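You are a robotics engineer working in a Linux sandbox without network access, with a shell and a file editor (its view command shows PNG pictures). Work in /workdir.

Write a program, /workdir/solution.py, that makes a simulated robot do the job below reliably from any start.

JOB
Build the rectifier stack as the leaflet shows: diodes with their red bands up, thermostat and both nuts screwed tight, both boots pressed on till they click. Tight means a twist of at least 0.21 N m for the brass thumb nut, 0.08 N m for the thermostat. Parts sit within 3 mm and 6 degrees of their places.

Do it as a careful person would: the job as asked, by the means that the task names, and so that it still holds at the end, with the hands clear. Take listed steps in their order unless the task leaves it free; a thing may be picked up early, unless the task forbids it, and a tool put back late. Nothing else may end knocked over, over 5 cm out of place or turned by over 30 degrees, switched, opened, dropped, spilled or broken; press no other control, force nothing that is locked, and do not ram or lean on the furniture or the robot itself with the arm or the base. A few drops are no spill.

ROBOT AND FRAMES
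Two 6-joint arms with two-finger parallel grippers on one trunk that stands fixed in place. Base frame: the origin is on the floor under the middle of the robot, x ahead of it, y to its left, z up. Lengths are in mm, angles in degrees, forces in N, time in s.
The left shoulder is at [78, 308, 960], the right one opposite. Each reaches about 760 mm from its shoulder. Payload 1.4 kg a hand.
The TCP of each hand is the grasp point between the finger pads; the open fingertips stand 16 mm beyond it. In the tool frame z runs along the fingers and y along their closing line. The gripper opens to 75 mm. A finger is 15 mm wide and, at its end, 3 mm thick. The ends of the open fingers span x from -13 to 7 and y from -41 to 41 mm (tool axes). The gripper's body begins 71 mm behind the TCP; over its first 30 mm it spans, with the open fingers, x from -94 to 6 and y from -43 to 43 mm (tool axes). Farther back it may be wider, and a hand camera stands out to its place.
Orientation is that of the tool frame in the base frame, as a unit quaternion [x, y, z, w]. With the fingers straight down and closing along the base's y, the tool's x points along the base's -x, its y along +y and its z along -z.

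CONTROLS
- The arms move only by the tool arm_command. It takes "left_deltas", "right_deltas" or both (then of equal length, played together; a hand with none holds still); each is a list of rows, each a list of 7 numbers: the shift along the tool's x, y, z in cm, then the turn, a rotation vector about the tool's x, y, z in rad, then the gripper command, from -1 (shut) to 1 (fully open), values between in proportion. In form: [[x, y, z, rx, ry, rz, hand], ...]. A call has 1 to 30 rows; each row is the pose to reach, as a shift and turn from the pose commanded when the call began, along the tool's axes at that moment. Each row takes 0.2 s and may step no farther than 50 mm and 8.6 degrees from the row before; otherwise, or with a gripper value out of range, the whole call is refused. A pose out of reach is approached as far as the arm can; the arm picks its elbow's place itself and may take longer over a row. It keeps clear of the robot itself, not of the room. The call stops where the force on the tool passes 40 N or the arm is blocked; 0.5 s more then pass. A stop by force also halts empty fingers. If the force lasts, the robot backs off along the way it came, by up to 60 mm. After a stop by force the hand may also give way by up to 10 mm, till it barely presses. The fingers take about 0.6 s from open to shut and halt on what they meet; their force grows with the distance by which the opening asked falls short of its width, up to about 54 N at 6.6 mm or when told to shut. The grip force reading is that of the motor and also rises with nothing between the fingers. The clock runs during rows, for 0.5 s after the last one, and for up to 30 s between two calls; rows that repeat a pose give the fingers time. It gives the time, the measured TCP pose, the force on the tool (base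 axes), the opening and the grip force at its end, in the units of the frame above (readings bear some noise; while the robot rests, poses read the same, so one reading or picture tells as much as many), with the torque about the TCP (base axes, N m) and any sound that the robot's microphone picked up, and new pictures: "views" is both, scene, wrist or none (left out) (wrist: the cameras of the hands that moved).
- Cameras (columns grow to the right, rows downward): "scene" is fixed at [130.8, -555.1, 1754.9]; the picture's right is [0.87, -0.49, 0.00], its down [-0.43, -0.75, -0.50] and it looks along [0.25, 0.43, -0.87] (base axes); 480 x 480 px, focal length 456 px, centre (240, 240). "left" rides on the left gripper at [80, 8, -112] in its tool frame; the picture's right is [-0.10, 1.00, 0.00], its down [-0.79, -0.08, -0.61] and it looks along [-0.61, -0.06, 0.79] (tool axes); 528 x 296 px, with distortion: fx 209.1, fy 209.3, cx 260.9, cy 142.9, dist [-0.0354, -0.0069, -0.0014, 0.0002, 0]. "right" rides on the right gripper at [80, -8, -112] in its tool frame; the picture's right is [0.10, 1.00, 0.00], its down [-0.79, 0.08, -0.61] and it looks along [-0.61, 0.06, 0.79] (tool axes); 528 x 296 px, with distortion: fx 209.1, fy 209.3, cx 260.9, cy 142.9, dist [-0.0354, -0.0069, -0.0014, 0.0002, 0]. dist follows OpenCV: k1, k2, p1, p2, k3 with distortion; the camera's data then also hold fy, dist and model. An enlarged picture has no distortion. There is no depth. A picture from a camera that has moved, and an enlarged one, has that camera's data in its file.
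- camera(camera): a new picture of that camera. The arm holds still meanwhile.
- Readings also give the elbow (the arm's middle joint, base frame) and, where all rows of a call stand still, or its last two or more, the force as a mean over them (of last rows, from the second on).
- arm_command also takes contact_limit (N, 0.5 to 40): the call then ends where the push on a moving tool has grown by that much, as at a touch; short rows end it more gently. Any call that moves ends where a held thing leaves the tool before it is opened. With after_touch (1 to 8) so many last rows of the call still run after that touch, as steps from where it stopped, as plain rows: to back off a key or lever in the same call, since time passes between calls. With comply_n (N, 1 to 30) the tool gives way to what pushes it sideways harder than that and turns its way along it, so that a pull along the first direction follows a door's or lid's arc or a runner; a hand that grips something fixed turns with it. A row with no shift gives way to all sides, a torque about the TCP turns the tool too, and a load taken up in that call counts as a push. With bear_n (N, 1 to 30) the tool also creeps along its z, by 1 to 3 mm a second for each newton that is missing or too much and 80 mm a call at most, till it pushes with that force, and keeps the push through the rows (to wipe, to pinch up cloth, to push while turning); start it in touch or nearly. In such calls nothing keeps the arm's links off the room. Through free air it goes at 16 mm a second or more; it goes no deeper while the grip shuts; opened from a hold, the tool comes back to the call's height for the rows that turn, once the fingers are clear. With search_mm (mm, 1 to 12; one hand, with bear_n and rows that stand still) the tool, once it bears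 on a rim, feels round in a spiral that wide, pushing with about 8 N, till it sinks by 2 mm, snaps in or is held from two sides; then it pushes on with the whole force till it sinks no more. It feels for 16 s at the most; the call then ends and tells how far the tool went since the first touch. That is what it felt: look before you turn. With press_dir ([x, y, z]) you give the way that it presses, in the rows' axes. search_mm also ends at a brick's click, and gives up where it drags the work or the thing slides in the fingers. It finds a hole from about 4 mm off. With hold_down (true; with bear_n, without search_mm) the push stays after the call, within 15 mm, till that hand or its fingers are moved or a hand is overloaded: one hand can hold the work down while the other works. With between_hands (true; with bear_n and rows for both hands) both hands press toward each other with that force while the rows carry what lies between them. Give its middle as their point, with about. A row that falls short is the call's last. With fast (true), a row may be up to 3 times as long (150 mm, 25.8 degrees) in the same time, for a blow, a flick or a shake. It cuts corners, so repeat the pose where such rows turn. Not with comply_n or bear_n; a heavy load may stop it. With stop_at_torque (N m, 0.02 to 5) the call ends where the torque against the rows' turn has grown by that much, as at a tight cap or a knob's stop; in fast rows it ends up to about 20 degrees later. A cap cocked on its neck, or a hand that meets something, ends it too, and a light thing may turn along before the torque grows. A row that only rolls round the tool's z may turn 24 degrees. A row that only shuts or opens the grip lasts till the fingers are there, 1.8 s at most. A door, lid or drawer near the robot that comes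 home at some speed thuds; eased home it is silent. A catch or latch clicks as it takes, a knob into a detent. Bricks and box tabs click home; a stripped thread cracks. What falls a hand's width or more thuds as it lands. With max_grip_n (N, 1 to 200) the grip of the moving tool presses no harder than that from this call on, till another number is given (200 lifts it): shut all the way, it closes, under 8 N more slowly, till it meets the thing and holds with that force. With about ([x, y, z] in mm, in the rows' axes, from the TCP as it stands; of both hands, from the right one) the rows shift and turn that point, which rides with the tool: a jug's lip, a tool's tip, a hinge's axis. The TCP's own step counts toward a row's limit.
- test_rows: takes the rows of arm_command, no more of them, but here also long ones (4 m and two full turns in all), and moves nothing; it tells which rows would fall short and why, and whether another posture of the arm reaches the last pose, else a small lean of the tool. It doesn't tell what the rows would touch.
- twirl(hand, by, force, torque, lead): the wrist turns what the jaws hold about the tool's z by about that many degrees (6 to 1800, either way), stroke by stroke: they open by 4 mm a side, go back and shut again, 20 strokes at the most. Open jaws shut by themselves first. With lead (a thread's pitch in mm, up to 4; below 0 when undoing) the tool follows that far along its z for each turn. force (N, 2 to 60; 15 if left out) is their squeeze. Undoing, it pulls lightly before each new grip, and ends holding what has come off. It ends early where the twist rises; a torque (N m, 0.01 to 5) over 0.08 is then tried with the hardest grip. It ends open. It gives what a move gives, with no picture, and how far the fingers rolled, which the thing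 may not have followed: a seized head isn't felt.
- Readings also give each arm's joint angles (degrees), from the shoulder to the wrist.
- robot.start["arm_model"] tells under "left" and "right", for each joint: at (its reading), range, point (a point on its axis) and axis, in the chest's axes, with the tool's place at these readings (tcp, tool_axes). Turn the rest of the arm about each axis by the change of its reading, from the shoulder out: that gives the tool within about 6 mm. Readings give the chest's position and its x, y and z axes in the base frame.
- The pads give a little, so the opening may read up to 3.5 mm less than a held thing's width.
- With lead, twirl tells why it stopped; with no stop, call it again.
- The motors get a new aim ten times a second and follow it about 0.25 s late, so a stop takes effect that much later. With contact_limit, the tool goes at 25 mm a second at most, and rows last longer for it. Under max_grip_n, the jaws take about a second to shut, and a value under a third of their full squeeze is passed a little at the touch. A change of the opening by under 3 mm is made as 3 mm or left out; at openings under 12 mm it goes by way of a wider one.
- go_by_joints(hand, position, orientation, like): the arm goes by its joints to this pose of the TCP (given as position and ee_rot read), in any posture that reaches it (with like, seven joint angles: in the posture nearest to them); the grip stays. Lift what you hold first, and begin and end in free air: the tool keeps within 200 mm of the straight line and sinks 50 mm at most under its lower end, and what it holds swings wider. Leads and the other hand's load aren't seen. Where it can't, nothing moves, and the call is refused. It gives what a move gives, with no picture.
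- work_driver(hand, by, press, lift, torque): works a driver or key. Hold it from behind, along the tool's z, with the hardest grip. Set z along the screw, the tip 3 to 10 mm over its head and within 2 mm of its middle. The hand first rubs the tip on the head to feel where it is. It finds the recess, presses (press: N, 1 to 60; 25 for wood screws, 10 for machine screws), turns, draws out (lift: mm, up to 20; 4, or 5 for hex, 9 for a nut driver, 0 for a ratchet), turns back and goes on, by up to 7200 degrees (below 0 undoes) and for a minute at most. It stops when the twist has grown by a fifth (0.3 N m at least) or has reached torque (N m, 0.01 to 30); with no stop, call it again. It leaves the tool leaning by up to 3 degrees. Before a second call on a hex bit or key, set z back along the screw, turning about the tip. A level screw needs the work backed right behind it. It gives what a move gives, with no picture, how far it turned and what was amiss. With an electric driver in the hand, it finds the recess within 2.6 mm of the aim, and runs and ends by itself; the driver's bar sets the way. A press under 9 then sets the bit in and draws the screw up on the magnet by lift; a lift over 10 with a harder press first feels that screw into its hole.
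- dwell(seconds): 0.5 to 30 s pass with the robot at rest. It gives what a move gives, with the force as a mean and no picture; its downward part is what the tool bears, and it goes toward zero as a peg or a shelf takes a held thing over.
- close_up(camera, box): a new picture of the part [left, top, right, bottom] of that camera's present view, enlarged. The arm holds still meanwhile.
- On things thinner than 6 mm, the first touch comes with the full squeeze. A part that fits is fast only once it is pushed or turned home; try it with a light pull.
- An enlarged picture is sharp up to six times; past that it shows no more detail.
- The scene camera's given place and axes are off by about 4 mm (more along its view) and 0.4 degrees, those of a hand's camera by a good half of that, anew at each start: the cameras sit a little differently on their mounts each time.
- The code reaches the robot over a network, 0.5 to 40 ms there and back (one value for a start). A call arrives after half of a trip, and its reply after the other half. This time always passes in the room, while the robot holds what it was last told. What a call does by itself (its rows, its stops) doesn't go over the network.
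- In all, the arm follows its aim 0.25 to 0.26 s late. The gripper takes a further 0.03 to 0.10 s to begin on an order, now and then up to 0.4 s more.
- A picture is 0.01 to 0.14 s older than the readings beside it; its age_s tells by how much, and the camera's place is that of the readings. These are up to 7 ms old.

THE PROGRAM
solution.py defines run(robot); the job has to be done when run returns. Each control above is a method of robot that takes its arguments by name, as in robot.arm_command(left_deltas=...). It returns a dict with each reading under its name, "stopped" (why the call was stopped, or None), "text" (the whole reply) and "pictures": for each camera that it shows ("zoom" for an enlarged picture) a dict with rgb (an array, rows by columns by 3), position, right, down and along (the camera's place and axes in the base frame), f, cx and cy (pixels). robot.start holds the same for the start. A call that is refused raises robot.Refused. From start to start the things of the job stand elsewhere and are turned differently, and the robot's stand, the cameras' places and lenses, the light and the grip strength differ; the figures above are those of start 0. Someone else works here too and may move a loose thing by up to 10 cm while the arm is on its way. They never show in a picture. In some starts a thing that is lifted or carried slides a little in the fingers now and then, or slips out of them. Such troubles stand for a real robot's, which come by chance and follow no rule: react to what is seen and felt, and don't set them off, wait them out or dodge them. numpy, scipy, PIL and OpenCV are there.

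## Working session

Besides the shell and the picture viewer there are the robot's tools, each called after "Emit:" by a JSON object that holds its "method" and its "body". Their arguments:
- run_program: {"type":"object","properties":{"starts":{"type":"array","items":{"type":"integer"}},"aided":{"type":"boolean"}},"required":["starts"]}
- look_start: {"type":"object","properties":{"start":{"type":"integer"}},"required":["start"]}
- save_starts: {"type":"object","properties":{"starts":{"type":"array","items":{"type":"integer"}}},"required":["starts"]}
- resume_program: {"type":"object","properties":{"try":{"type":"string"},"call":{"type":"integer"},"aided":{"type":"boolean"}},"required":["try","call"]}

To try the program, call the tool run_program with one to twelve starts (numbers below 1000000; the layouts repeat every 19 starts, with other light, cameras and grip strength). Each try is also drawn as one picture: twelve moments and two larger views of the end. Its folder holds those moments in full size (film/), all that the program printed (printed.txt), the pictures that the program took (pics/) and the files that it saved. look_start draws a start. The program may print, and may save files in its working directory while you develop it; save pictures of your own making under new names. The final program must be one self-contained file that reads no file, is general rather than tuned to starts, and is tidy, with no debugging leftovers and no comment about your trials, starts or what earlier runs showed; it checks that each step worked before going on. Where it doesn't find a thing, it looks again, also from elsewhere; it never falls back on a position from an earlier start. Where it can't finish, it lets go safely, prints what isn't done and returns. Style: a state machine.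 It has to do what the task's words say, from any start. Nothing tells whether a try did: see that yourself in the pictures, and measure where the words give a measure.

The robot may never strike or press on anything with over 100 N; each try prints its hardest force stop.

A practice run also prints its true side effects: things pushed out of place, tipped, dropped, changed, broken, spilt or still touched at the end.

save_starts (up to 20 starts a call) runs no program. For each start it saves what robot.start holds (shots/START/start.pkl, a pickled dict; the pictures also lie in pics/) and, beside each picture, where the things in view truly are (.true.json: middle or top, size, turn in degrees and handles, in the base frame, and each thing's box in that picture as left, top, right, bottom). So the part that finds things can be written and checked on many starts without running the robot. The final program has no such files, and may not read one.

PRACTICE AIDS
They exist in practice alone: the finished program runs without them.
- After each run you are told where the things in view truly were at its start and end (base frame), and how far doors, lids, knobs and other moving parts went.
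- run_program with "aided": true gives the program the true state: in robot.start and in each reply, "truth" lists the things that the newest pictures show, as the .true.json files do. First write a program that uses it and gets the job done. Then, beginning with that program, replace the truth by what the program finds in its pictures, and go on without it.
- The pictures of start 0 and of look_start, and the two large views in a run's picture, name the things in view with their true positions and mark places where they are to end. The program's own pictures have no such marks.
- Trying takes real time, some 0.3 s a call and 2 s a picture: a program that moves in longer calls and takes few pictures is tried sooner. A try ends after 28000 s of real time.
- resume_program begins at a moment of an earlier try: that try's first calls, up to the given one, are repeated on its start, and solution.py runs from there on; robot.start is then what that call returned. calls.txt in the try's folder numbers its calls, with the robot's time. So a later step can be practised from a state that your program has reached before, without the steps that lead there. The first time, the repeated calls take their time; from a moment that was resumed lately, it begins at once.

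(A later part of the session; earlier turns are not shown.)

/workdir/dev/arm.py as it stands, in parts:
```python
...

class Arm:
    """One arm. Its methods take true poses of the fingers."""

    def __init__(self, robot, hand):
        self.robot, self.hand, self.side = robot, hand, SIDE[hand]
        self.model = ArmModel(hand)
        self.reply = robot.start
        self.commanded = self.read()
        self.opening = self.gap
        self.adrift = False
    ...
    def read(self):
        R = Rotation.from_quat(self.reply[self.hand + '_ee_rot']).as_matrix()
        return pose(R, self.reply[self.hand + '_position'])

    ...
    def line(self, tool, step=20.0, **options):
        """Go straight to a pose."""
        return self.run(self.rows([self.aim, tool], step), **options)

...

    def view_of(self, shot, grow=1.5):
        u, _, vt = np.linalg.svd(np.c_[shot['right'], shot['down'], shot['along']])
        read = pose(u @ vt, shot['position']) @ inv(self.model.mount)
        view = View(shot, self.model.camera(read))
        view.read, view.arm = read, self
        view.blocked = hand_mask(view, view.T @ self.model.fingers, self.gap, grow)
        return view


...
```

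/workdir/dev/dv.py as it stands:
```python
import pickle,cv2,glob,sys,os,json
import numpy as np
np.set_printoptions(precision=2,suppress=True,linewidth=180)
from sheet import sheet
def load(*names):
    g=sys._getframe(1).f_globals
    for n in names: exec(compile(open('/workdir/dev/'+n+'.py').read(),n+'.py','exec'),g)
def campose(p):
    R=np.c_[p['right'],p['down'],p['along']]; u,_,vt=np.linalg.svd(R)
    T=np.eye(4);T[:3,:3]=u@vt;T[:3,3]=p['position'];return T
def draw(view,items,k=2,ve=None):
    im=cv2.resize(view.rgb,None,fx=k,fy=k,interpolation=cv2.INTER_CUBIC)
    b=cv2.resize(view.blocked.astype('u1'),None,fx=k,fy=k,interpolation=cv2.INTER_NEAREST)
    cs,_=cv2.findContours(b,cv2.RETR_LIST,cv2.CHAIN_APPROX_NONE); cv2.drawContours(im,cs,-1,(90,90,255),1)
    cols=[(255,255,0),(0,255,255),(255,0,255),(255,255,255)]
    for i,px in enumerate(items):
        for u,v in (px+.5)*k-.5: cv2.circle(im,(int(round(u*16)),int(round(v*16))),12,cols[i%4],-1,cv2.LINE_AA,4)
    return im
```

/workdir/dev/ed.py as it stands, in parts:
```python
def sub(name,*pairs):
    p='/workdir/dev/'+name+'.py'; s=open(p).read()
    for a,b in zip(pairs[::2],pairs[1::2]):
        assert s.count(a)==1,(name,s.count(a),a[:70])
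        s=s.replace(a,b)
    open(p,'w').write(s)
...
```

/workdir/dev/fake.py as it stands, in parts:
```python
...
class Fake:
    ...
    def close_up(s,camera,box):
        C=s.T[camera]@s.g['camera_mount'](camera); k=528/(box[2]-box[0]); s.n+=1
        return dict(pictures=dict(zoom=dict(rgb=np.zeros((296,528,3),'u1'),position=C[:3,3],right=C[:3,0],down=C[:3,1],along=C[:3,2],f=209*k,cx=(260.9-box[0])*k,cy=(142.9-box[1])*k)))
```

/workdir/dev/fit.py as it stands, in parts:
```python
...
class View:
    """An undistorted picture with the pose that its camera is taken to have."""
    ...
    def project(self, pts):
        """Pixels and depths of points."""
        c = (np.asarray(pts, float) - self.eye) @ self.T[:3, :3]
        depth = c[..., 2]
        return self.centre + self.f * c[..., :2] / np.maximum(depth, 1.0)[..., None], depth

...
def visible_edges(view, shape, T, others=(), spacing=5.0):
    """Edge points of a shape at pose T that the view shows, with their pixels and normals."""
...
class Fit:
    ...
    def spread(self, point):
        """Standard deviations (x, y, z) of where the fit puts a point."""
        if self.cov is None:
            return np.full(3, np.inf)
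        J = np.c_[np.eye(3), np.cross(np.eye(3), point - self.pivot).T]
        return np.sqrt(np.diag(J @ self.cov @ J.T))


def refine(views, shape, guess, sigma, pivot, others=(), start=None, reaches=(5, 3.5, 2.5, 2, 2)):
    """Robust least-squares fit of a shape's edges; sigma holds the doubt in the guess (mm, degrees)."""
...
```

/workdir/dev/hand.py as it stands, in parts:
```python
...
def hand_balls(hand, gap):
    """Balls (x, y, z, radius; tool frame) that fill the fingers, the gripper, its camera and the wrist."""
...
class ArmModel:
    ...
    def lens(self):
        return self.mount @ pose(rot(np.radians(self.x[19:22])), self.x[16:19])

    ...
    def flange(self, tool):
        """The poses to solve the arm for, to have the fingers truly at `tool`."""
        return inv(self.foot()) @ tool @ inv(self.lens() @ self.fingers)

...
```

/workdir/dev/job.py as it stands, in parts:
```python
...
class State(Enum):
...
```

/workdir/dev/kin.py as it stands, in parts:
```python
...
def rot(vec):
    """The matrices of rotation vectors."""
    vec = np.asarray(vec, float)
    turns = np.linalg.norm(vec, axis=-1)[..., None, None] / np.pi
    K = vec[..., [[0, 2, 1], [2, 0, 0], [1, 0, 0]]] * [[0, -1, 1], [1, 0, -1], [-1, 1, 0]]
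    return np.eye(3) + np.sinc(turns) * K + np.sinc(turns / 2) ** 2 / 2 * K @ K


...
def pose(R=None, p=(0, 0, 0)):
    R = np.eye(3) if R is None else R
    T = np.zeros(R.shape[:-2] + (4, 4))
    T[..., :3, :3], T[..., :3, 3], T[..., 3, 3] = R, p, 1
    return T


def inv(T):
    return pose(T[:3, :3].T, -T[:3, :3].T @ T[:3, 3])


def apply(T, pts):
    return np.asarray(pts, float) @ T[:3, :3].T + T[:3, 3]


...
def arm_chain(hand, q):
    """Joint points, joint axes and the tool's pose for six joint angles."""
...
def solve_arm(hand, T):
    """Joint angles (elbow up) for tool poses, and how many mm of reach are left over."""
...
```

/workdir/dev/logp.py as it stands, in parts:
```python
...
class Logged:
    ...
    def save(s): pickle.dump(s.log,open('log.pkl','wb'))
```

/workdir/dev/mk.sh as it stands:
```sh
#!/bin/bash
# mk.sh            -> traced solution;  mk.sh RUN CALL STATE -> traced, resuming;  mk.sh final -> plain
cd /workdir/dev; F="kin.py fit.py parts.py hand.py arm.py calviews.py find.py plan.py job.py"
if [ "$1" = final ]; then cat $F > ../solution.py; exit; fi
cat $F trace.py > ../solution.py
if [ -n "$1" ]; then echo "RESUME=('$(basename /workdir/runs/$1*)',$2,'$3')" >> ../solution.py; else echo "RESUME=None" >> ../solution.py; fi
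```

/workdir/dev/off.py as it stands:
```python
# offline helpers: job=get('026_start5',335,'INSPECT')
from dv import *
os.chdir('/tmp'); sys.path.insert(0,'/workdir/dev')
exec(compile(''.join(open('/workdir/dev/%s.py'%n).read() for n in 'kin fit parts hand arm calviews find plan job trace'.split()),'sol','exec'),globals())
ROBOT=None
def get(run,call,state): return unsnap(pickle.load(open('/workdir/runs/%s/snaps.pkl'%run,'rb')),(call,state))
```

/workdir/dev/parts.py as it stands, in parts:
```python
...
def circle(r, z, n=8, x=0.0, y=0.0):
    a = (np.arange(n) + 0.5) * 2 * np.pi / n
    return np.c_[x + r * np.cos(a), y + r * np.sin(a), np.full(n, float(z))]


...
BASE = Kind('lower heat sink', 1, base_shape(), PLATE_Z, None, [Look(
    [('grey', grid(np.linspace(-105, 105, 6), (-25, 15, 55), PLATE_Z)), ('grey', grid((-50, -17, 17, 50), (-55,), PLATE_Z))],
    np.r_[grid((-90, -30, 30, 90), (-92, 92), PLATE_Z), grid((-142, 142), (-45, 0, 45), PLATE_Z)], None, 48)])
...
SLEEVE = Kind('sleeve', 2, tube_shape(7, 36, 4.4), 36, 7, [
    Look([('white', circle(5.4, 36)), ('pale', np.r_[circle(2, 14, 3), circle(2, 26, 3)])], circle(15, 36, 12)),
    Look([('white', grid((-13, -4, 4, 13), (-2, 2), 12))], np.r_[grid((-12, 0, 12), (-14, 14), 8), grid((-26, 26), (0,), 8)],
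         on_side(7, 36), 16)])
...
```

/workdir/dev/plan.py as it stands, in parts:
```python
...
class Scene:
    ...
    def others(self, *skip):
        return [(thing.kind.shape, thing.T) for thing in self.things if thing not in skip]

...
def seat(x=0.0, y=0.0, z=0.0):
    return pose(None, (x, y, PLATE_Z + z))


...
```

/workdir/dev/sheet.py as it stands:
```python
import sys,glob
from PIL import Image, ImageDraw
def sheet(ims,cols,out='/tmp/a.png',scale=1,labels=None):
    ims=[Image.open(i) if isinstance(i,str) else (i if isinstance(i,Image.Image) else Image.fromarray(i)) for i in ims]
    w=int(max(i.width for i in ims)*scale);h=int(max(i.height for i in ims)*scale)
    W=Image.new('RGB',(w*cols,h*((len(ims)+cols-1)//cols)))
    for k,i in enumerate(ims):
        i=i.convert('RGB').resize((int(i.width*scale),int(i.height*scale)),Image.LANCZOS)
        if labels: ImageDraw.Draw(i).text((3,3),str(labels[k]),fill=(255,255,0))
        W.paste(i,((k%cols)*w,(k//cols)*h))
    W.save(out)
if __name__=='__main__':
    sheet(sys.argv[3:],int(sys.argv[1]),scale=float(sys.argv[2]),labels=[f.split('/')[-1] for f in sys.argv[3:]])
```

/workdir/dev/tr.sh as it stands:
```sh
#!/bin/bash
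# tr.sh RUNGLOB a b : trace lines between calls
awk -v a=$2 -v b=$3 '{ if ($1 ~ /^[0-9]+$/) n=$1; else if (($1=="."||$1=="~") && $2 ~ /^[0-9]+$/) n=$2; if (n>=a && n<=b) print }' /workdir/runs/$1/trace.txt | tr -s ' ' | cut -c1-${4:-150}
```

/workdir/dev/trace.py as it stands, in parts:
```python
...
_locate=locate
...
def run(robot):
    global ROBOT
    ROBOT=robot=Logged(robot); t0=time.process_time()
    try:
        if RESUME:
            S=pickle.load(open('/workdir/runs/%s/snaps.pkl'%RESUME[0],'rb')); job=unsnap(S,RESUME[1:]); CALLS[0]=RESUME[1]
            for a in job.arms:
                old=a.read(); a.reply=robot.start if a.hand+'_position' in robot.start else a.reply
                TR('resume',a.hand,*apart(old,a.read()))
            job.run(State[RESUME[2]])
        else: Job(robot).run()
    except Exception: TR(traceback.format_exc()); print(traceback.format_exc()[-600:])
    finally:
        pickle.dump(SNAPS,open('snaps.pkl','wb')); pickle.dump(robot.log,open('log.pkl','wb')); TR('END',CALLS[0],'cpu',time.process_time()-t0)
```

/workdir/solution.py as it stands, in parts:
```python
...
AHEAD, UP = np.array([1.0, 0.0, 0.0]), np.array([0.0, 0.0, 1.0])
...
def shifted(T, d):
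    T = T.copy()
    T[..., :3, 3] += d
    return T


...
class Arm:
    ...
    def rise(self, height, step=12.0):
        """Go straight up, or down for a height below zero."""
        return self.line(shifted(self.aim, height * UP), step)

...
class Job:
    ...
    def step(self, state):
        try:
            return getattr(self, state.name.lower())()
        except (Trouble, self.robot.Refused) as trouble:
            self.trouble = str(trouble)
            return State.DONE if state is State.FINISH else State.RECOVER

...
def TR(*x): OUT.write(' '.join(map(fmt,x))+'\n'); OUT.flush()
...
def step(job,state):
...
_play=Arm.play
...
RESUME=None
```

View /tmp/a.png

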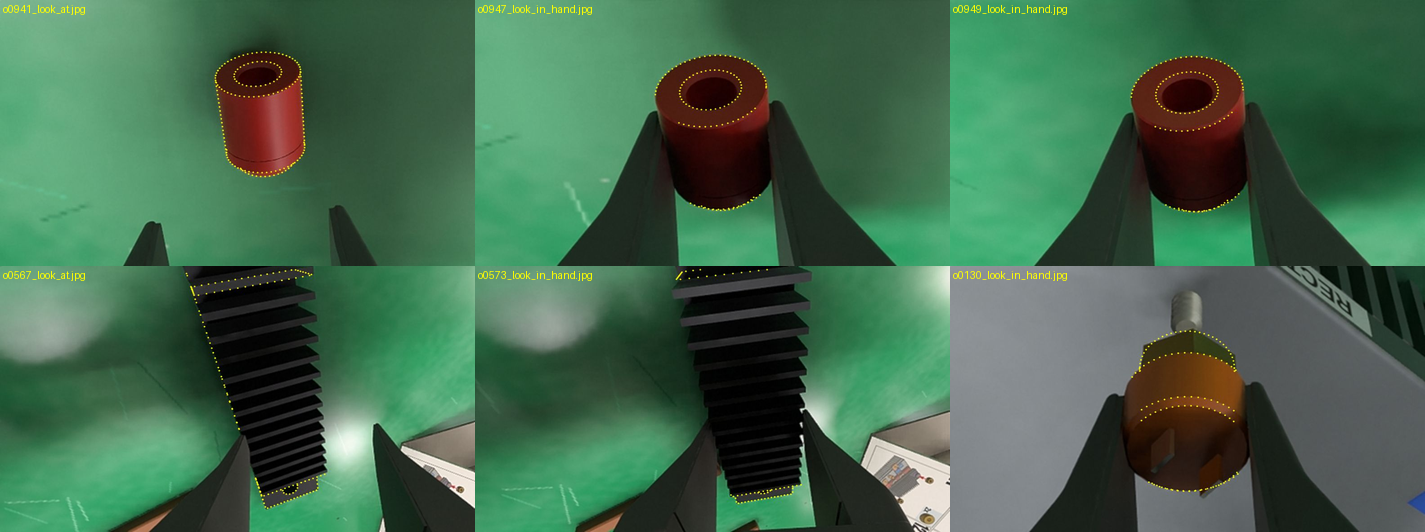

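```bash
cd /workdir/dev; ./tr.sh 029_start57 95 200 170 | grep -vE "settle|rise|anchor|follow_route" | cut -c1-160 | sed -E 's/lag \[[^]]*\] \[[^]]*\]//' | head -90
```

```text
 . 95 l grasp z 747.7  F [-1 2 2] tq 0.00 gap 39.6 
 . 96 l grip z 747.3  F [1 0 0] tq 0.01 gap 27.0 
97 CARRY collar
 ~ 98 look_in_hand 0.69/0.69 n97 d [-0.13 0.09 -0.76] r [-0.14 -0.40 0.04]
98 SET_DOWN collar
 ~ 100 look_in_hand 0.70/0.70 n97 d [-0.03 0.04 0.11] r [-0.10 0.05 0.02]
 . 101 l set_down z 752.3  F [0 0 0] tq -0.01 gap 27.0 
 . 102 l set_down z 747.1  F [0 -1 2] tq 0.01 gap 27.0 
 . 103 l grip z 747.0  F [0 0 2] tq 0.00 gap 40.0 
 ~ 105 look_at 0.79/0.79 n137 d [0.54 -0.22 -0.32] r [0.25 -0.37 -0.01]
105 SITE_BASE 
 base [509 60 730] -100.2 [-1 [-200.0 -25.0 0.00]]
105 PLAN diode
 move relay left lean 9 w 42 cost 4.0 from [353 159 729] r 325 to [250 520 730]
105 INSPECT diode
 ~ 107 look_at 0.58/0.58 n182 d [1.9 0.09 -0.89] r [0.45 -0.63 0.40]
107 GRASP diode
 . 108 l grasp z 759.4  F [-2 1 2] tq -0.02 gap 55.8 
 . 110 l grasp z 755.9  F [-2 0 1] tq 0.03 gap 55.8 
 . 111 l grip z 755.2  F [-1 0 0] tq -0.03 gap 41.0 
112 CARRY diode
 ~ 113 look_in_hand 0.64/0.64 n148 d [0.70 -0.01 0.46] r [-0.25 0.30 0.04]
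113 SET_DOWN diode
 ~ 115 look_in_hand 0.61/0.61 n148 d [0.61 -0.14 -0.69] r [-0.11 -0.68 0.01]
 . 116 l set_down z 760.9  F [0 -1 0] tq -0.02 gap 41.0 
 . 117 l set_down z 757.1  F [0 -1 0] tq -0.02 gap 41.0 
 . 118 l grip z 757.2  F [-1 -1 0] tq -0.02 gap 55.8 
 ~ 120 look_at 0.62/0.65 n183 d [-0.72 0.41 -2.8] r [-0.82 0.56 -0.13]
120 SITE_BASE 
 base [509 60 730] -100.2 [-1 [-200.0 -25.0 0.00]]
120 TOW 
 ~ 122 look_at_base 0.77/0.77 n268 d [0.20 0.08 0.07] r [-0.00 -0.00 0.01]
 . 123 l tow z 810.8  F [0 0 0] tq -0.01 gap 25.9 
 . 124 l grip z 810.5  F [0 0 0] tq 0.01 gap 7.9 
 . 125 l tow z 809.9  F [7 -1 -1] tq 0.05 gap 7.9 
 . 126 l tow z 809.7  F [0 0 1] tq 0.06 gap 7.9 
 . 127 l grip z 809.9  F [0 0 0] tq 0.01 gap 25.9 
 ~ 130 look_at_base 0.74/0.83 n170 d [2.7 -1.1 -0.56] r [0.05 -0.10 2.9]
130 SITE_BASE 
 base [391 45 730] -55.3 None
130 CHOOSE_PART 
130 PLAN thermostat
 move relay right lean 44 w 22 cost 18.1 from [716 -265 744] r 665 lying to [550 -90 741]
130 INSPECT thermostat
 ~ 133 look_at 0.66/0.68 n181 d [4.5 -0.27 -1.1] r [1.6 -1.8 2.9]
138 PLAN thermostat
 move relay right lean 48 w 21 cost 20.1 from [722 -266 742] r 670 lying to [310 -450 741]
138 INSPECT thermostat
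 ~ 140 look_at 0.66/0.66 n222 d [-0.64 0.53 0.23] r [-0.20 0.21 0.29]
140 GRASP thermostat
 . 141 r grasp z 754.3  F [-7 -1 1] tq 0.01 gap 38.9 
 . 142 r grasp z 751.3  F [-4 -1 2] tq 0.04 gap 38.9 
 . 143 r grip z 750.8  F [5 0 0] tq 0.04 gap 26.6 
 . 144 r grip z 751.8  F [-2 0 1] tq 0.01 gap 38.5 
145 PLAN thermostat
 move relay right lean 46 w 22 cost 22.3 from [721 -265 743] r 669 lying to [550 -90 741]
145 INSPECT thermostat
 ~ 147 look_at 0.59/0.61 n183 d [1.9 -4.8 0.72] r [0.07 -0.06 8.8]
152 SURVEY 
 ~ 192 look_at_base 0.77/0.77 n409 d [-0.27 1.3 -0.31] r [-0.06 -0.03 0.42]
 found lowerh[391,46]0.00 washer[554,-382]0.00 locato[680,55]0.86 upperb[504,-246]0.75 upperh[774,437]0.75 lowerb[592,382]0.64 diode[248,520]0.88 nut[616,-478]0
 cpu 16.9
192 SITE_BASE 
 base [391 46 730] -54.9 None
192 CHOOSE_PART 
192 PLAN thermostat
 move relay right lean 47 w 22 cost 18.3 from [721 -269 741] r 668 lying to [550 -90 741]
192 INSPECT thermostat
 ~ 194 look_at 0.07/0.08 n185 d [-2.5 2.4 0.88] r [-3.7 3.2 0.57]
 ~ 194 look_at 0.08/0.10 n179 d [-0.46 4.6 1.2] r [-2.5 2.7 -9.0]
199 PLAN thermostat
199 SURVEY 
```

```bash
cd /workdir/dev; R=../runs/029_start57; python3 sheet.py 3 0.45 $R/o0133_look_at.jpg $R/o0140_look_at.jpg $R/o0147_look_at.jpg $R/o0194_look_at.jpg $R/pics/$(ls $R/pics | grep png | awk -F_ '$1>=195' | head -1) $R/film/$(ls $R/film | tail -1); ls $R $R/film | head -60 | tr '\n' ' '; ./tr.sh 029_start57 130 152 200 | grep -E "^ \." | head -20
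```

```text
../runs/029_start57: calls.txt film film.png log.pkl o0063_measure_fingers.jpg o0089_measure_fingers.jpg o0092_look_at.jpg o0098_look_in_hand.jpg o0100_look_in_hand.jpg o0105_look_at.jpg o0107_look_at.jpg o0113_look_in_hand.jpg o0115_look_in_hand.jpg o0120_look_at.jpg o0122_look_at_base.jpg o0130_look_at_base.jpg o0133_look_at.jpg o0140_look_at.jpg o0147_look_at.jpg o0192_look_at_base.jpg o0194_look_at.jpg o0239_look_at_base.jpg o0279_look_at_base.jpg o0319_look_at_base.jpg pics printed.txt snaps.pkl solution.py trace.txt  ../runs/029_start57/film: 00_0s.png 01_27s.png 02_58s.png 03_79s.png 04_102s.png 05_136s.png 06_193s.png 07_244s.png 08_312s.png 09_375s.png 10_469s.png 11_559s.png  . 141 r grasp z 754.3 lag [0.28 -0.10 0.05] [0.00 -0.20 -0.00] F [-7 -1 1] tq 0.01 gap 38.9 
 . 142 r grasp z 751.3 lag [-0.42 -0.59 1.0] [-0.20 -0.10 -0.10] F [-4 -1 2] tq 0.04 gap 38.9 
 . 143 r grip z 750.8 lag [-0.02 -0.29 0.51] [-0.20 -0.20 -0.10] F [5 0 0] tq 0.04 gap 26.6 
 . 144 r grip z 751.8 lag [1.4 0.21 1.6] [-0.10 -0.70 -0.00] F [-2 0 1] tq 0.01 gap 38.5 
 . 145 r rise z 786.2 lag [-0.51 0.29 -2.1] [-0.10 -0.20 -0.10] F [3 0 -1] tq 0.03 gap 38.5 
```

View /tmp/a.png

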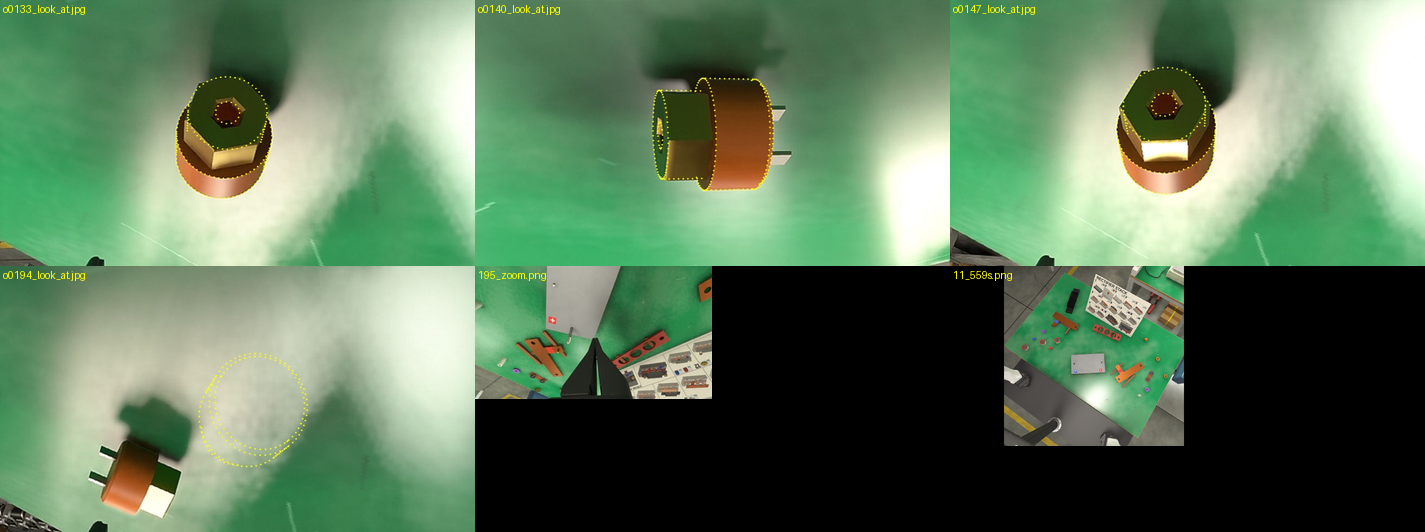

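```bash
cd /workdir/dev; cat > t_fric.py <<'E'
exec(open('/workdir/dev/off.py').read())
import glob
from PIL import Image, ImageDraw
D=[]
for run in ('029_start60','029_start62','026_start2'):
    L=pickle.load(open('/workdir/runs/%s/log.pkl'%run,'rb')); cmd={}; prev={}
    for i,n,k,r in L:
        if n=='go_by_joints':
            h=k['hand']; cmd[h]=pose(Rotation.from_quat(k['orientation']).as_matrix(),k['position']); prev.pop(h,None); continue
        if n!='arm_command': continue
        h='left' if 'left_deltas' in k else 'right'
        rd=pose(Rotation.from_quat(r[h+'_ee_rot']).as_matrix(),r[h+'_position'])
        if h not in cmd:
            # find first commanded from snapshot
            j=get(run,0,'FIND_BASE'); cmd[h]=[a for a in j.arms if a.hand==h][0].commanded
        rows=[cmd[h]]+[cmd[h]@pose(rot(x[3:6]),np.array(x[:3])*10) for x in k[h+'_deltas']]
        if r['stopped'] or 'out of reach' in r['text']: cmd[h]=rd; prev[h]=None; cmd[h+'bad']=True; continue
        cmd[h]=rows[-1]
        if prev.get(h,0) is None: continue
        Q=np.degrees([solve_arm(h,T)[0] for T in rows]); qr=np.degrees(solve_arm(h,rd)[0])
        last=np.zeros(6)
        for j in range(6):
            d=np.diff(Q[:,j]); d=d[np.abs(d)>1e-3]
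            if len(d):
                s=np.sign(d[-1]); m=len(d)
                while m>0 and np.sign(d[m-1])==s: m-=1
                last[j]=d[m:].sum()
        D.append((run,i,h,last,qr-Q[-1],r[h+'_finger_gap'],r[h+'_grip_force'],r[h+'_force'][2],Q[-1]))
pickle.dump(D,open('/tmp/fric.pkl','wb'))
im=Image.new('RGB',(1500,700),'white'); dr=ImageDraw.Draw(im)
for j in range(6):
    x0,y0=250+500*(j%3),175+350*(j//3); dr.line((x0-240,y0,x0+240,y0),'gray'); dr.line((x0,y0-170,x0,y0+170),'gray'); dr.text((x0-240,y0-170),'J%d x: asinh(last/0.1), y: +-0.6deg'%(j+1),'black')
    for run,i,h,last,e,gap,gf,fz,q in D:
        if gf>12 : continue
        x=x0+np.arcsinh(last[j]/.1)*32; y=y0-e[j]*280
        if abs(e[j])<.6: dr.ellipse((x-1,y-1,x+1,y+1),{'029_start60':'red','029_start62':'blue','026_start2':'green'}[run])
im.save('/tmp/a.png'); print(len(D))
E
python3 t_fric.py
```

```text
1689
```

View /tmp/a.png

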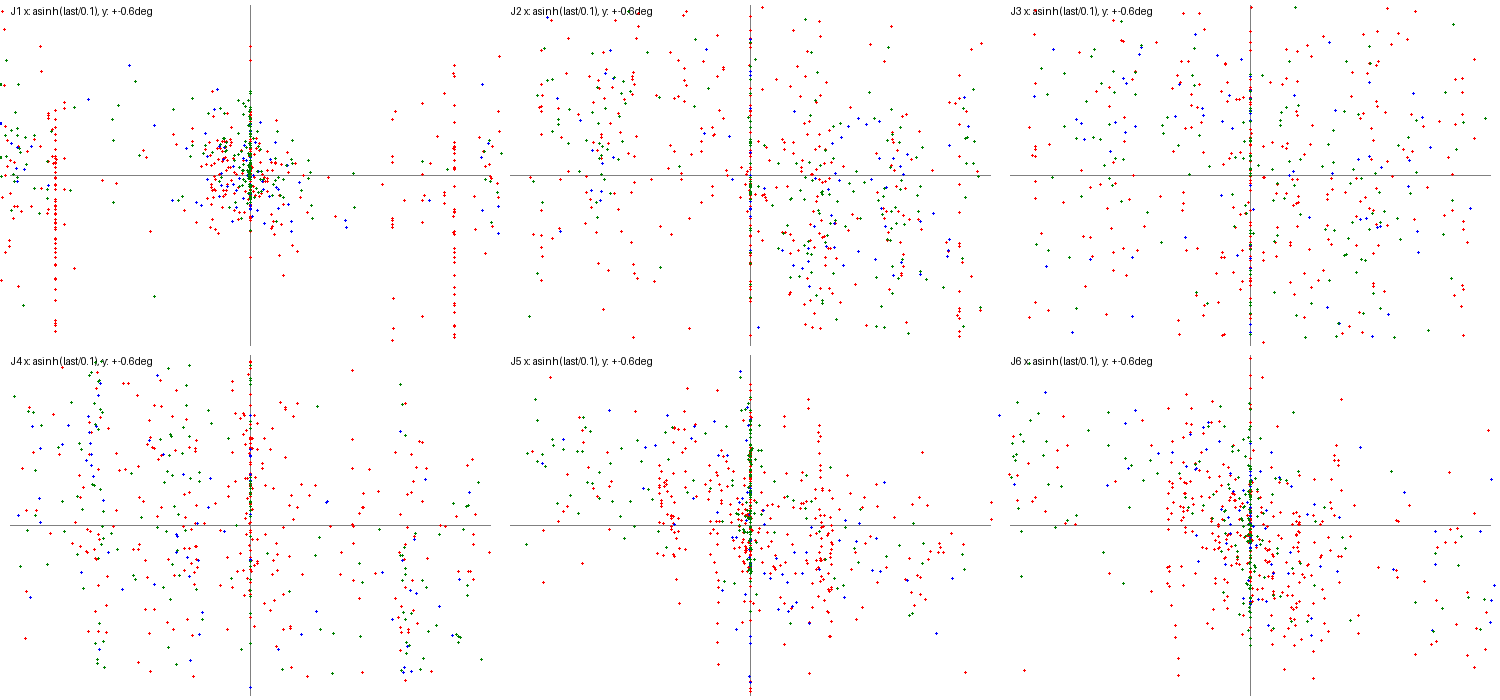

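```bash
cd /workdir/dev; cat >> arm.py <<'E'


class Overhead:
    """The fixed camera over the table."""

    def __init__(self, robot, arms):
        self.robot, self.arms = robot, arms
        self.lens = robot.start['pictures']['scene']
        self.T = camera_pose(self.lens)
        self.balance = np.ones(3, np.float32)

    def picture(self, point, radius):
        """A view of a ball round a point, with the arms masked."""
        x, y, depth = apply(inv(self.T), point)
        size, f = self.lens['rgb'].shape[0], self.lens['f']
        half = np.clip(f * radius / depth, size / 12, size / 2)
        middle = np.clip((self.lens['cx'] + f * x / depth, self.lens['cy'] + f * y / depth), half, size - half)
        shot = self.robot.close_up(camera='scene', box=[float(v) for v in (*(middle - half), *(middle + half))])['pictures']['zoom']
        view = View(shot, self.T @ inv(camera_pose(self.lens)) @ camera_pose(shot))
        view.arm = self
        mask = np.zeros(view.blocked.shape, np.uint8)
        for arm in self.arms:
            balls = arm.balls()
            px, depth = view.project(balls[:, :3])
            for (u, v), r in zip(np.clip(px, -9000, 9000), (balls[:, 3] + 4) * view.f / depth):
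                cv2.circle(mask, (int(u), int(v)), int(r), 1, -1)
        view.blocked = mask > 0
        return view
E
python3 - <<'E'
exec(open('/workdir/dev/ed.py').read())
print(open('/workdir/dev/ed.py').read())
E
```

```text
def sub(name,*pairs):
    p='/workdir/dev/'+name+'.py'; s=open(p).read()
    for a,b in zip(pairs[::2],pairs[1::2]):
        assert s.count(a)==1,(name,s.count(a),a[:70])
        s=s.replace(a,b)
    open(p,'w').write(s)
def between(name,a,b,new):
    p='/workdir/dev/'+name+'.py'; s=open(p).read(); assert s.count(a)==1,(name,s.count(a),a); i=s.index(a); j=s.index(b,i+1) if b else len(s)
    open(p,'w').write(s[:i]+new+s[j:])
```

```bash
cd /workdir/dev; python3 - <<'E'
exec(open('/workdir/dev/ed.py').read())
sub('arm','''        u, _, vt = np.linalg.svd(np.c_[shot['right'], shot['down'], shot['along']])
        read = pose(u @ vt, shot['position']) @ inv(self.model.mount)
''','''        read = camera_pose(shot) @ inv(self.model.mount)
''',
'''    def view_of(self, shot, grow=1.5):
''','''    def balls(self):
        """Balls (x, y, z, radius) that fill the hand and the arm where they are now."""
        hand = hand_balls(self.hand, self.gap)
        joints = np.array(arm_chain(self.hand, solve_arm(self.hand, self.model.flange(self.tool))[0])[0])
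        links = np.vstack([np.linspace(a, b, 12) for a, b in zip(joints[1:4], joints[2:5])])
        return np.r_[np.c_[apply(self.tool, hand[:, :3]), hand[:, 3]], np.c_[links, np.full(len(links), 45.0)]]

    def view_of(self, shot, grow=1.5):
''','''class Arm:
''','''def camera_pose(picture):
    u, _, vt = np.linalg.svd(np.c_[picture['right'], picture['down'], picture['along']])
    return pose(u @ vt, picture['position'])


class Arm:
''')
sub('trace','''            job.run(State[RESUME[2]])
''','''            job.robot=robot
            if 'overhead' not in job.__dict__:
                st=robot.start; robot.start=pickle.load(open('/workdir/dev/start_tmp.pkl','rb')); job.overhead=Overhead(robot,job.arms); robot.start=st
            if 'experiment' in G: experiment(job)
            else: job.run(State[RESUME[2]])
''')
E
cat ../runs/029_start62/pics/000_scene.json 2>/dev/null; ls ../runs/029_start62/pics | head -5; ls ../shots | head -30 | tr '\n' ' '
```

```text
{"position": [1.1, 421.5, 1712.6], "right": [-0.7589, -0.6512, 0.0], "down": [-0.5513, 0.6425, -0.5322], "along": [0.3466, -0.4039, -0.8466], "f": 458.9, "cx": 240.0, "cy": 240.0, "age_s": 0.027}000_left.json
000_left.png
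000_right.json
000_right.png
000_scene.json
0 1 10 11 12 13 14 15 16 17 18 19 2 3 32 38 4 5 6 7 8 9 
```

Emit:
{"method": "save_starts", "body": {"starts": [62]}}

```text
shots/62: start.pkl, pics/000_scene.true.json, pics/000_right.true.json, pics/000_left.true.json
```

```bash
cd /workdir/dev; cp ../shots/62/start.pkl start_tmp.pkl; cat > exp.py <<'E'

def experiment(job):
    st=State.CARRY
    for _ in range(4): st=job.step(st)
    arm=job.arm; out=[]
    def shots(tag):
        base=job.scene.base.T
        sv=[job.overhead.picture(apply(base,[s*75,-10,70]),90) for s in(-1,1)]
        t1=ROBOT.log[-1][3].get('truth')
        hv=arm.picture()
        out.append(dict(tag=tag,scene=[(v.rgb,v.f,v.centre,v.T,v.blocked) for v in sv],hand=(hv.rgb,hv.f,hv.centre,hv.T,hv.blocked),truth=t1,tool=arm.tool,hold=arm.hold,base=base))
    shots('hover')
    def show(tag): TR(tag,arm.read()[:3,3]-arm.commanded[:3,3],np.degrees(solve_arm(arm.hand,arm.read())[0]-solve_arm(arm.hand,arm.commanded)[0]))
    q=lambda c:(_play(arm,c))
    arm.rise(5); 
    for k in range(6): q([arm.commanded]); show('still1')
    for k in range(4): q([arm.commanded]*5); show('still5')
    for k in range(3): arm.reply=ROBOT.dwell(seconds=1); show('dwell')
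    c0=arm.commanded
    for k in range(8):
        q([shifted(c0,3*UP),shifted(c0,3*UP),shifted(c0,1.5*UP),c0]); show('hop')
        q([shifted(c0,-2*UP)]); show('  down')
    arm.rise(-12,3); shots('touch')
    pickle.dump(out,open('exp.pkl','wb'))
E
./mk.sh 029_start62 216 CARRY; cat exp.py >> ../solution.py; sed -n 214,219p ../runs/029_start62/calls.txt | cut -c1-120
```

```text
214 423.9 s arm_command
215 425.2 s arm_command
216 427.2 s arm_command
217 427.2 s close_up
218 433.1 s arm_command
219 433.1 s close_up
```

Emit:
{"method": "resume_program", "body": {"try": "029_start62", "call": 216, "aided": true}}

```text
start 62: the program ran to its end; ended at 480 s after 53 calls; force stops 0; side effects: stack minus is still touched; picture: runs/031_start62/film.png
truly, at the start (base frame, mm): lower heat sink middle [343.0, -157.0, 785.0], turned -172.0 degrees; lower bus bar middle [529.0, 224.0, 752.0], turned -91.0 degrees; upper bus bar middle [426.0, -628.0, 740.0], turned -175.0 degrees; diode locator middle [544.0, -131.0, 745.0], turned -76.0 degrees; disc diode middle [509.0, 391.0, 740.0], turned -173.0 degrees; disc diode middle [447.0, -27.0, 740.0], turned -86.0 degrees; disc diode middle [221.0, 363.0, 740.0], turned -142.0 degrees; upper heat sink middle [637.0, 128.0, 748.0], turned 89.0 degrees; stud sleeve middle [594.0, -349.0, 748.0], turned -25.0 degrees; insulating collar middle [612.0, -530.0, 734.0], turned -45.0 degrees; thrust washer middle [477.0, -583.0, 743.0], turned -64.0 degrees; stud sleeve middle [368.0, -381.0, 748.0], turned 18.0 degrees; insulating collar middle [386.0, -334.0, 734.0], turned 111.0 degrees; thrust washer middle [523.0, -560.0, 743.0], turned -64.0 degrees; blue terminal boot middle [180.0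, 32.0, 739.0], turned -105.0 degrees; red terminal boot middle [253.0, 148.0, 739.0], turned 44.0 degrees
truly, at the end (base frame, mm): lower heat sink middle [344.0, -157.0, 785.0], turned -173.0 degrees; lower bus bar middle [341.0, -123.0, 821.0], turned -172.0 degrees; upper bus bar middle [426.0, -628.0, 740.0], turned -175.0 degrees; diode locator middle [544.0, -131.0, 745.0], turned -76.0 degrees; disc diode middle [509.0, 391.0, 740.0], turned -173.0 degrees; disc diode middle [447.0, -27.0, 740.0], turned -86.0 degrees; disc diode middle [221.0, 363.0, 740.0], turned -142.0 degrees; upper heat sink middle [637.0, 128.0, 748.0], turned 89.0 degrees; stud sleeve middle [248.0, -170.0, 793.0], turned 72.0 degrees; insulating collar middle [612.0, -530.0, 734.0], turned -45.0 degrees; thrust washer middle [477.0, -583.0, 743.0], turned -64.0 degrees; stud sleeve middle [440.0, -145.0, 793.0], turned -4.0 degrees; insulating collar middle [386.0, -334.0, 734.0], turned 111.0 degrees; thrust washer middle [523.0, -560.0, 743.0], turned -64.0 degrees; blue terminal boot middle [180.0, 32.0, 739.0], turned -105.0 degrees; red terminal boot middle [253.0, 148.0, 739.0], turned 44.0 degrees
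```

```bash
cd /workdir/dev; cat ../runs/031_start62/trace.txt | cut -c1-150 | tail -52; python3 - <<'E'
import pickle,numpy as np
from sheet import sheet
o=pickle.load(open('/workdir/runs/031_start62/exp.pkl','rb'))
ims=[]
for rgb,f,c,T,b in o[1]['scene']:
    im=rgb.copy(); im[b]=im[b]*0.6+np.array([0,0,100]); ims.append(im)
sheet(ims,2,scale=1.5)
print([t for t in o[1]['truth'] if 'lower b' in t['name']] if isinstance(o[1]['truth'],list) else o[1]['truth'])
E
```

```text
resume right 0.24 0.00
216 CARRY lower bar
   ~ 217 look_in_hand 0.88/0.89 n152 d [-0.97 0.13 0.69] r [-0.04 0.02 -0.01]
218 ALIGN lower bar
   ~ 220 look_in_hand 0.80/0.87 n178 d [3.0 -0.01 4.3] r [0.72 -1.2 -0.16]
   ~ 220 look_at_base 0.94/0.95 n126 d [1.3 1.0 1.2] r [-0.02 -0.06 0.33]
   . 221 l align z 863.9 lag [-3.3 0.00 -3.5] [0.30 1.1 -0.30] F [-1 4 -3] tq -0.06 gap 49.3 
   . 222 l settle z 860.2 lag [-4.5 1.1 -5.6] [0.70 1.4 -0.30] F [2 -4 -4] tq -0.01 gap 49.3 
   . 223 l settle z 862.3 lag [-3.6 0.89 -5.5] [0.40 1.2 -0.30] F [-2 1 -4] tq 0.05 gap 49.3 
   . 224 l settle z 864.4 lag [-4.2 -0.36 -3.2] [0.20 1.2 -0.20] F [-2 3 -4] tq 0.02 gap 49.3 
224 INSERT lower bar
   . 225 l insert z 852.3 lag [-4.7 0.28 -5.2] [0.50 1.2 -0.10] F [0 -3 -3] tq -0.01 gap 49.3 
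   . 226 l insert z 831.5 lag [-4.1 1.4 -8.1] [0.60 1.3 -0.00] F [3 -5 -4] tq -0.01 gap 49.3 
226 ALIGN lower bar
   ~ 228 look_in_hand 0.89/0.89 n189 d [-0.07 -0.04 0.16] r [-0.01 0.09 0.01]
   ~ 228 look_at_base 0.82/0.83 n168 d [-0.26 0.09 1.1] r [0.05 -0.09 -0.02]
   . 229 l align z 834.3 lag [-3.9 1.2 -7.1] [0.50 1.4 0.30] F [2 -6 -4] tq 0.00 gap 49.3 
   . 230 l settle z 833.3 lag [-4.8 1.4 -7.0] [0.50 1.5 0.00] F [2 -5 -4] tq 0.04 gap 49.3 
   . 231 l settle z 834.6 lag [-4.3 1.3 -5.6] [0.30 1.4 -0.20] F [5 -9 -5] tq 0.02 gap 49.3 
   . 232 l settle z 834.3 lag [-4.0 0.29 -4.4] [0.20 1.3 -0.10] F [-2 4 -5] tq -0.04 gap 49.3 
   . 236 l rise z 838.9 lag [-4.0 0.08 -4.8] [0.20 1.3 -0.10] F [-2 5 -4] tq 0.00 gap 49.3 
still1 [-4.0 0.08 -4.8] [0.04 0.24 0.28 0.15 -1.1 0.06]
still1 [-4.0 0.08 -4.8] [0.04 0.24 0.28 0.15 -1.1 0.06]
still1 [-4.0 0.08 -4.8] [0.04 0.24 0.28 0.15 -1.1 0.06]
still1 [-4.0 0.08 -4.8] [0.04 0.24 0.28 0.15 -1.1 0.06]
still1 [-4.0 -0.02 -4.8] [0.04 0.30 0.17 0.21 -1.1 0.07]
still1 [-4.0 -0.02 -4.8] [0.04 0.30 0.17 0.21 -1.1 0.07]
still5 [-3.9 -0.02 -4.8] [0.03 0.32 0.13 0.22 -1.1 0.06]
still5 [-3.9 -0.02 -4.8] [0.03 0.32 0.13 0.22 -1.1 0.06]
still5 [-3.9 -0.02 -4.9] [0.03 0.32 0.16 0.20 -1.1 0.06]
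still5 [-3.9 -0.02 -4.9] [0.03 0.32 0.16 0.20 -1.1 0.06]
dwell [-3.9 -0.02 -4.9] [0.03 0.32 0.16 0.20 -1.1 0.06]
dwell [-3.9 -0.02 -4.9] [0.03 0.32 0.16 0.20 -1.1 0.06]
dwell [-3.9 -0.02 -5.0] [0.03 0.31 0.19 0.17 -1.1 0.06]
hop [-4.3 0.88 -5.6] [0.04 0.67 -0.41 0.83 -1.1 0.17]
  down [-4.4 1.3 -6.7] [0.03 0.35 0.45 0.24 -1.1 0.03]
hop [-4.8 0.98 -5.2] [0.07 0.22 0.37 0.39 -1.1 0.18]
  down [-5.4 2.3 -7.1] [0.09 -0.09 1.4 -0.08 -1.0 0.26]
hop [-4.4 2.2 -7.3] [0.00 0.13 1.0 0.03 -1.0 0.16]
  down [-4.9 2.3 -6.4] [0.04 0.03 1.0 0.16 -1.0 0.21]
hop [-4.6 2.1 -6.0] [0.01 -0.06 1.1 0.07 -1.1 0.27]
  down [-4.1 0.48 -4.4] [0.04 0.34 -0.01 0.50 -1.1 0.22]
hop [-4.3 1.3 -6.7] [0.02 0.43 0.30 0.38 -1.1 0.28]
  down [-4.3 0.98 -6.6] [0.03 0.61 -0.08 0.58 -1.1 0.29]
hop [-5.4 1.2 -6.3] [0.13 0.22 0.60 0.31 -1.1 0.28]
  down [-4.9 1.3 -6.2] [0.08 0.30 0.44 0.36 -1.1 0.22]
hop [-4.2 1.2 -5.5] [0.00 0.26 0.36 0.36 -1.1 0.23]
  down [-4.2 1.7 -6.5] [0.00 0.53 0.04 0.63 -1.0 0.29]
hop [-4.0 0.88 -5.9] [-0.00 0.46 0.06 0.45 -1.1 0.22]
  down [-4.2 0.08 -5.4] [0.08 0.80 -0.68 0.86 -1.0 0.30]
   . 266 l rise z 829.8 lag [-4.6 2.0 0.02] [0.40 1.2 -0.00] F [2 -6 2] tq 0.03 gap 49.3 
END 269 cpu 1.9
[{'name': 'lower bus bar', 'centre': [341.0, -123.0, 821.0], 'size': [226.0, 117.0, 20.0], 'yaw': -172.0, 'tilt': 0, 'foot_top_z': [811.0, 831.0]}]
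```

View /tmp/a.png

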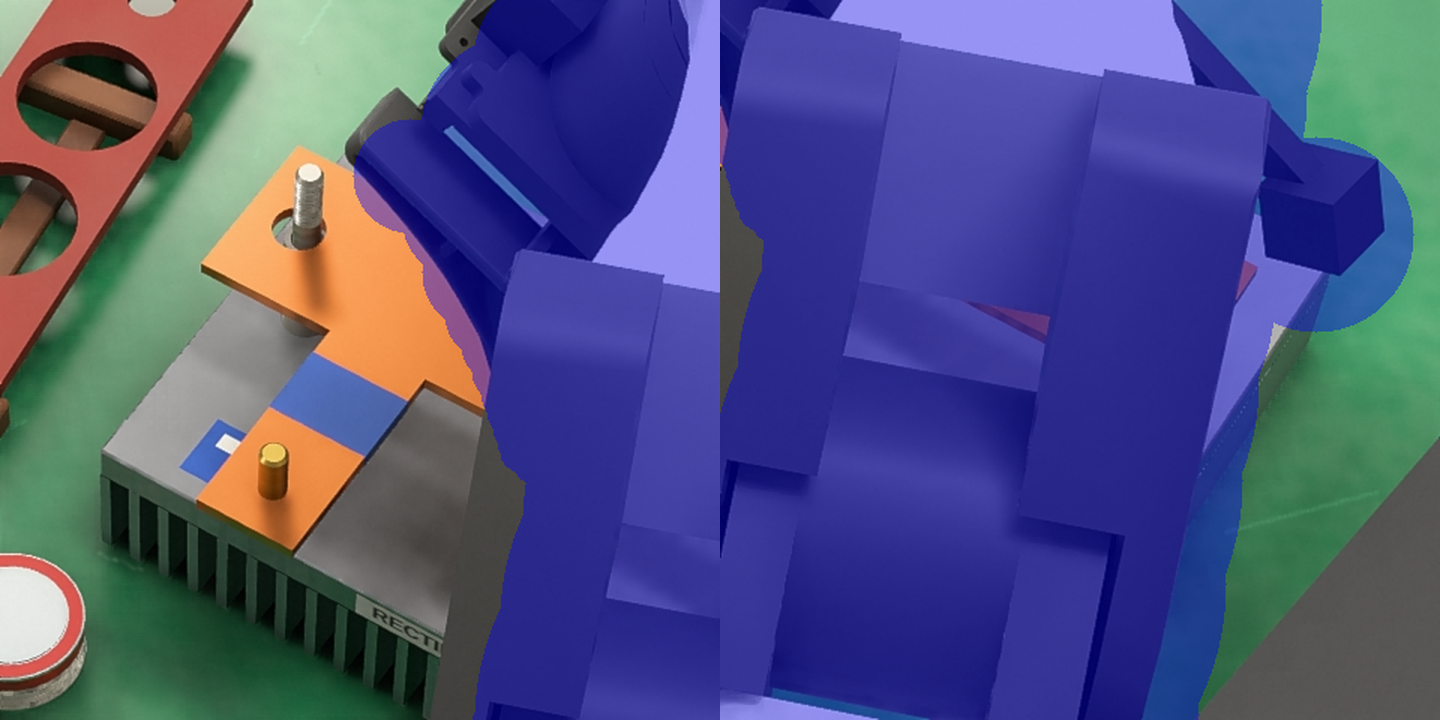

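```bash
cd /workdir/dev; cat > t_fuse.py <<'E'
exec(open('/workdir/dev/off.py').read())
from sheet import sheet
o=pickle.load(open('/workdir/runs/031_start62/exp.pkl','rb')); job=get('029_start62',226,'ALIGN'); scene=job.scene; part=job.part
def mk(t):
    rgb,f,c,T,b=t; v=View(dict(rgb=rgb,f=f,cx=c[0]+.5,cy=c[1]+.5),T); v.blocked=b; return v
np.set_printoptions(precision=2,suppress=True)
for d in o:
    hv=mk(d['hand']); sv=[mk(t) for t in d['scene']]; part.T=d['tool']@d['hold']
    def rel(B,P): return apply(inv(B)@P,[(-97.5,0,0),(97.5,0,0)])-[(-97.5,0,81),(97.5,0,81)]
    P=_locate([hv],part.kind.shape,part.T,(1.5,1.5,1.5,2,2,2),reach=14).T; part.T=P
    oth=scene.others(scene.base); piv=apply(d['base'],[0,0,81])
    B=_locate([hv],BASE.shape,d['base'],(2.5,2.5,2,.4,.4,.8),piv,oth,10).T
    print(d['tag'],'enc',rel(d['base'],d['tool']@d['hold']).ravel(),'\n hand',rel(B,P).ravel())
    f=_locate(sv,BASE.shape,B,(8,8,8,.5,.5,.5),piv,oth,45); print(' scene base',f.share,f.count,(f.T@inv(B))[:3,3])
    for v in sv: v.T=B@inv(f.T)@v.T
    g=refine(sv+[hv],part.kind.shape,P,(2,2,1,.5,.5,.5),P[:3,3],[(BASE.shape,B)],reaches=(8,5,3.5,2.5,2,2)); print(' fused',g.share,g.count,rel(B,g.T).ravel(),g.spread(apply(P,[97.5,0,0])))
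    g2=refine(sv,part.kind.shape,P,(2,2,.2,.1,.1,.1),P[:3,3],[(BASE.shape,B)],reaches=(8,5,3.5,2.5,2,2)); print(' scene only',g2.share,g2.count,rel(B,g2.T).ravel())
    im=cv2.resize(sv[0].rgb,None,fx=3,fy=3,interpolation=cv2.INTER_CUBIC)
    for sh,T,ot,c in ((BASE.shape,B,oth,(0,255,255)),(part.kind.shape,g.T,[(BASE.shape,B)],(255,255,0)),(SLEEVE.shape,B@seat(-97.5),[(BASE.shape,B),(part.kind.shape,g.T)],(255,0,255))):
        for u,w in (visible_edges(sv[0],sh,T,ot)[1]+.5)*3-.5: cv2.circle(im,(int(u*16),int(w*16)),22,c,-1,cv2.LINE_AA,4)
    d['im']=im[250:1200,150:850]
sheet([d['im'] for d in o],2)
E
python3 t_fuse.py
```

```text
hover enc [-0.33  0.9   5.55 -0.33  1.17  4.79] 
 hand [-1.09  0.44  5.14 -1.09  0.84  4.48]
 scene base 0.6195381568967995 103 [15.18 -4.44 -3.26]
 fused 0.745485506338042 452 [-1.78  0.54  5.11 -1.78  0.81  4.49] [0.05 0.05 0.16]
 scene only 0.7042998334835798 277 [-1.96  0.51  5.16 -1.96  1.23  4.53]
touch enc [ 0.   -1.04  1.24 -0.   -0.55 -0.06] 
 hand [-0.49 -1.3   0.9  -0.49 -0.62  1.37]
 scene base 0.605682119633005 110 [13.53 -4.6  -1.04]
 fused 0.7642311401248836 453 [-1.32 -1.36  0.8  -1.32 -0.62  1.39] [0.05 0.05 0.15]
 scene only 0.6962775139965441 278 [-1.34 -1.5   0.94 -1.34 -0.61  1.39]
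```

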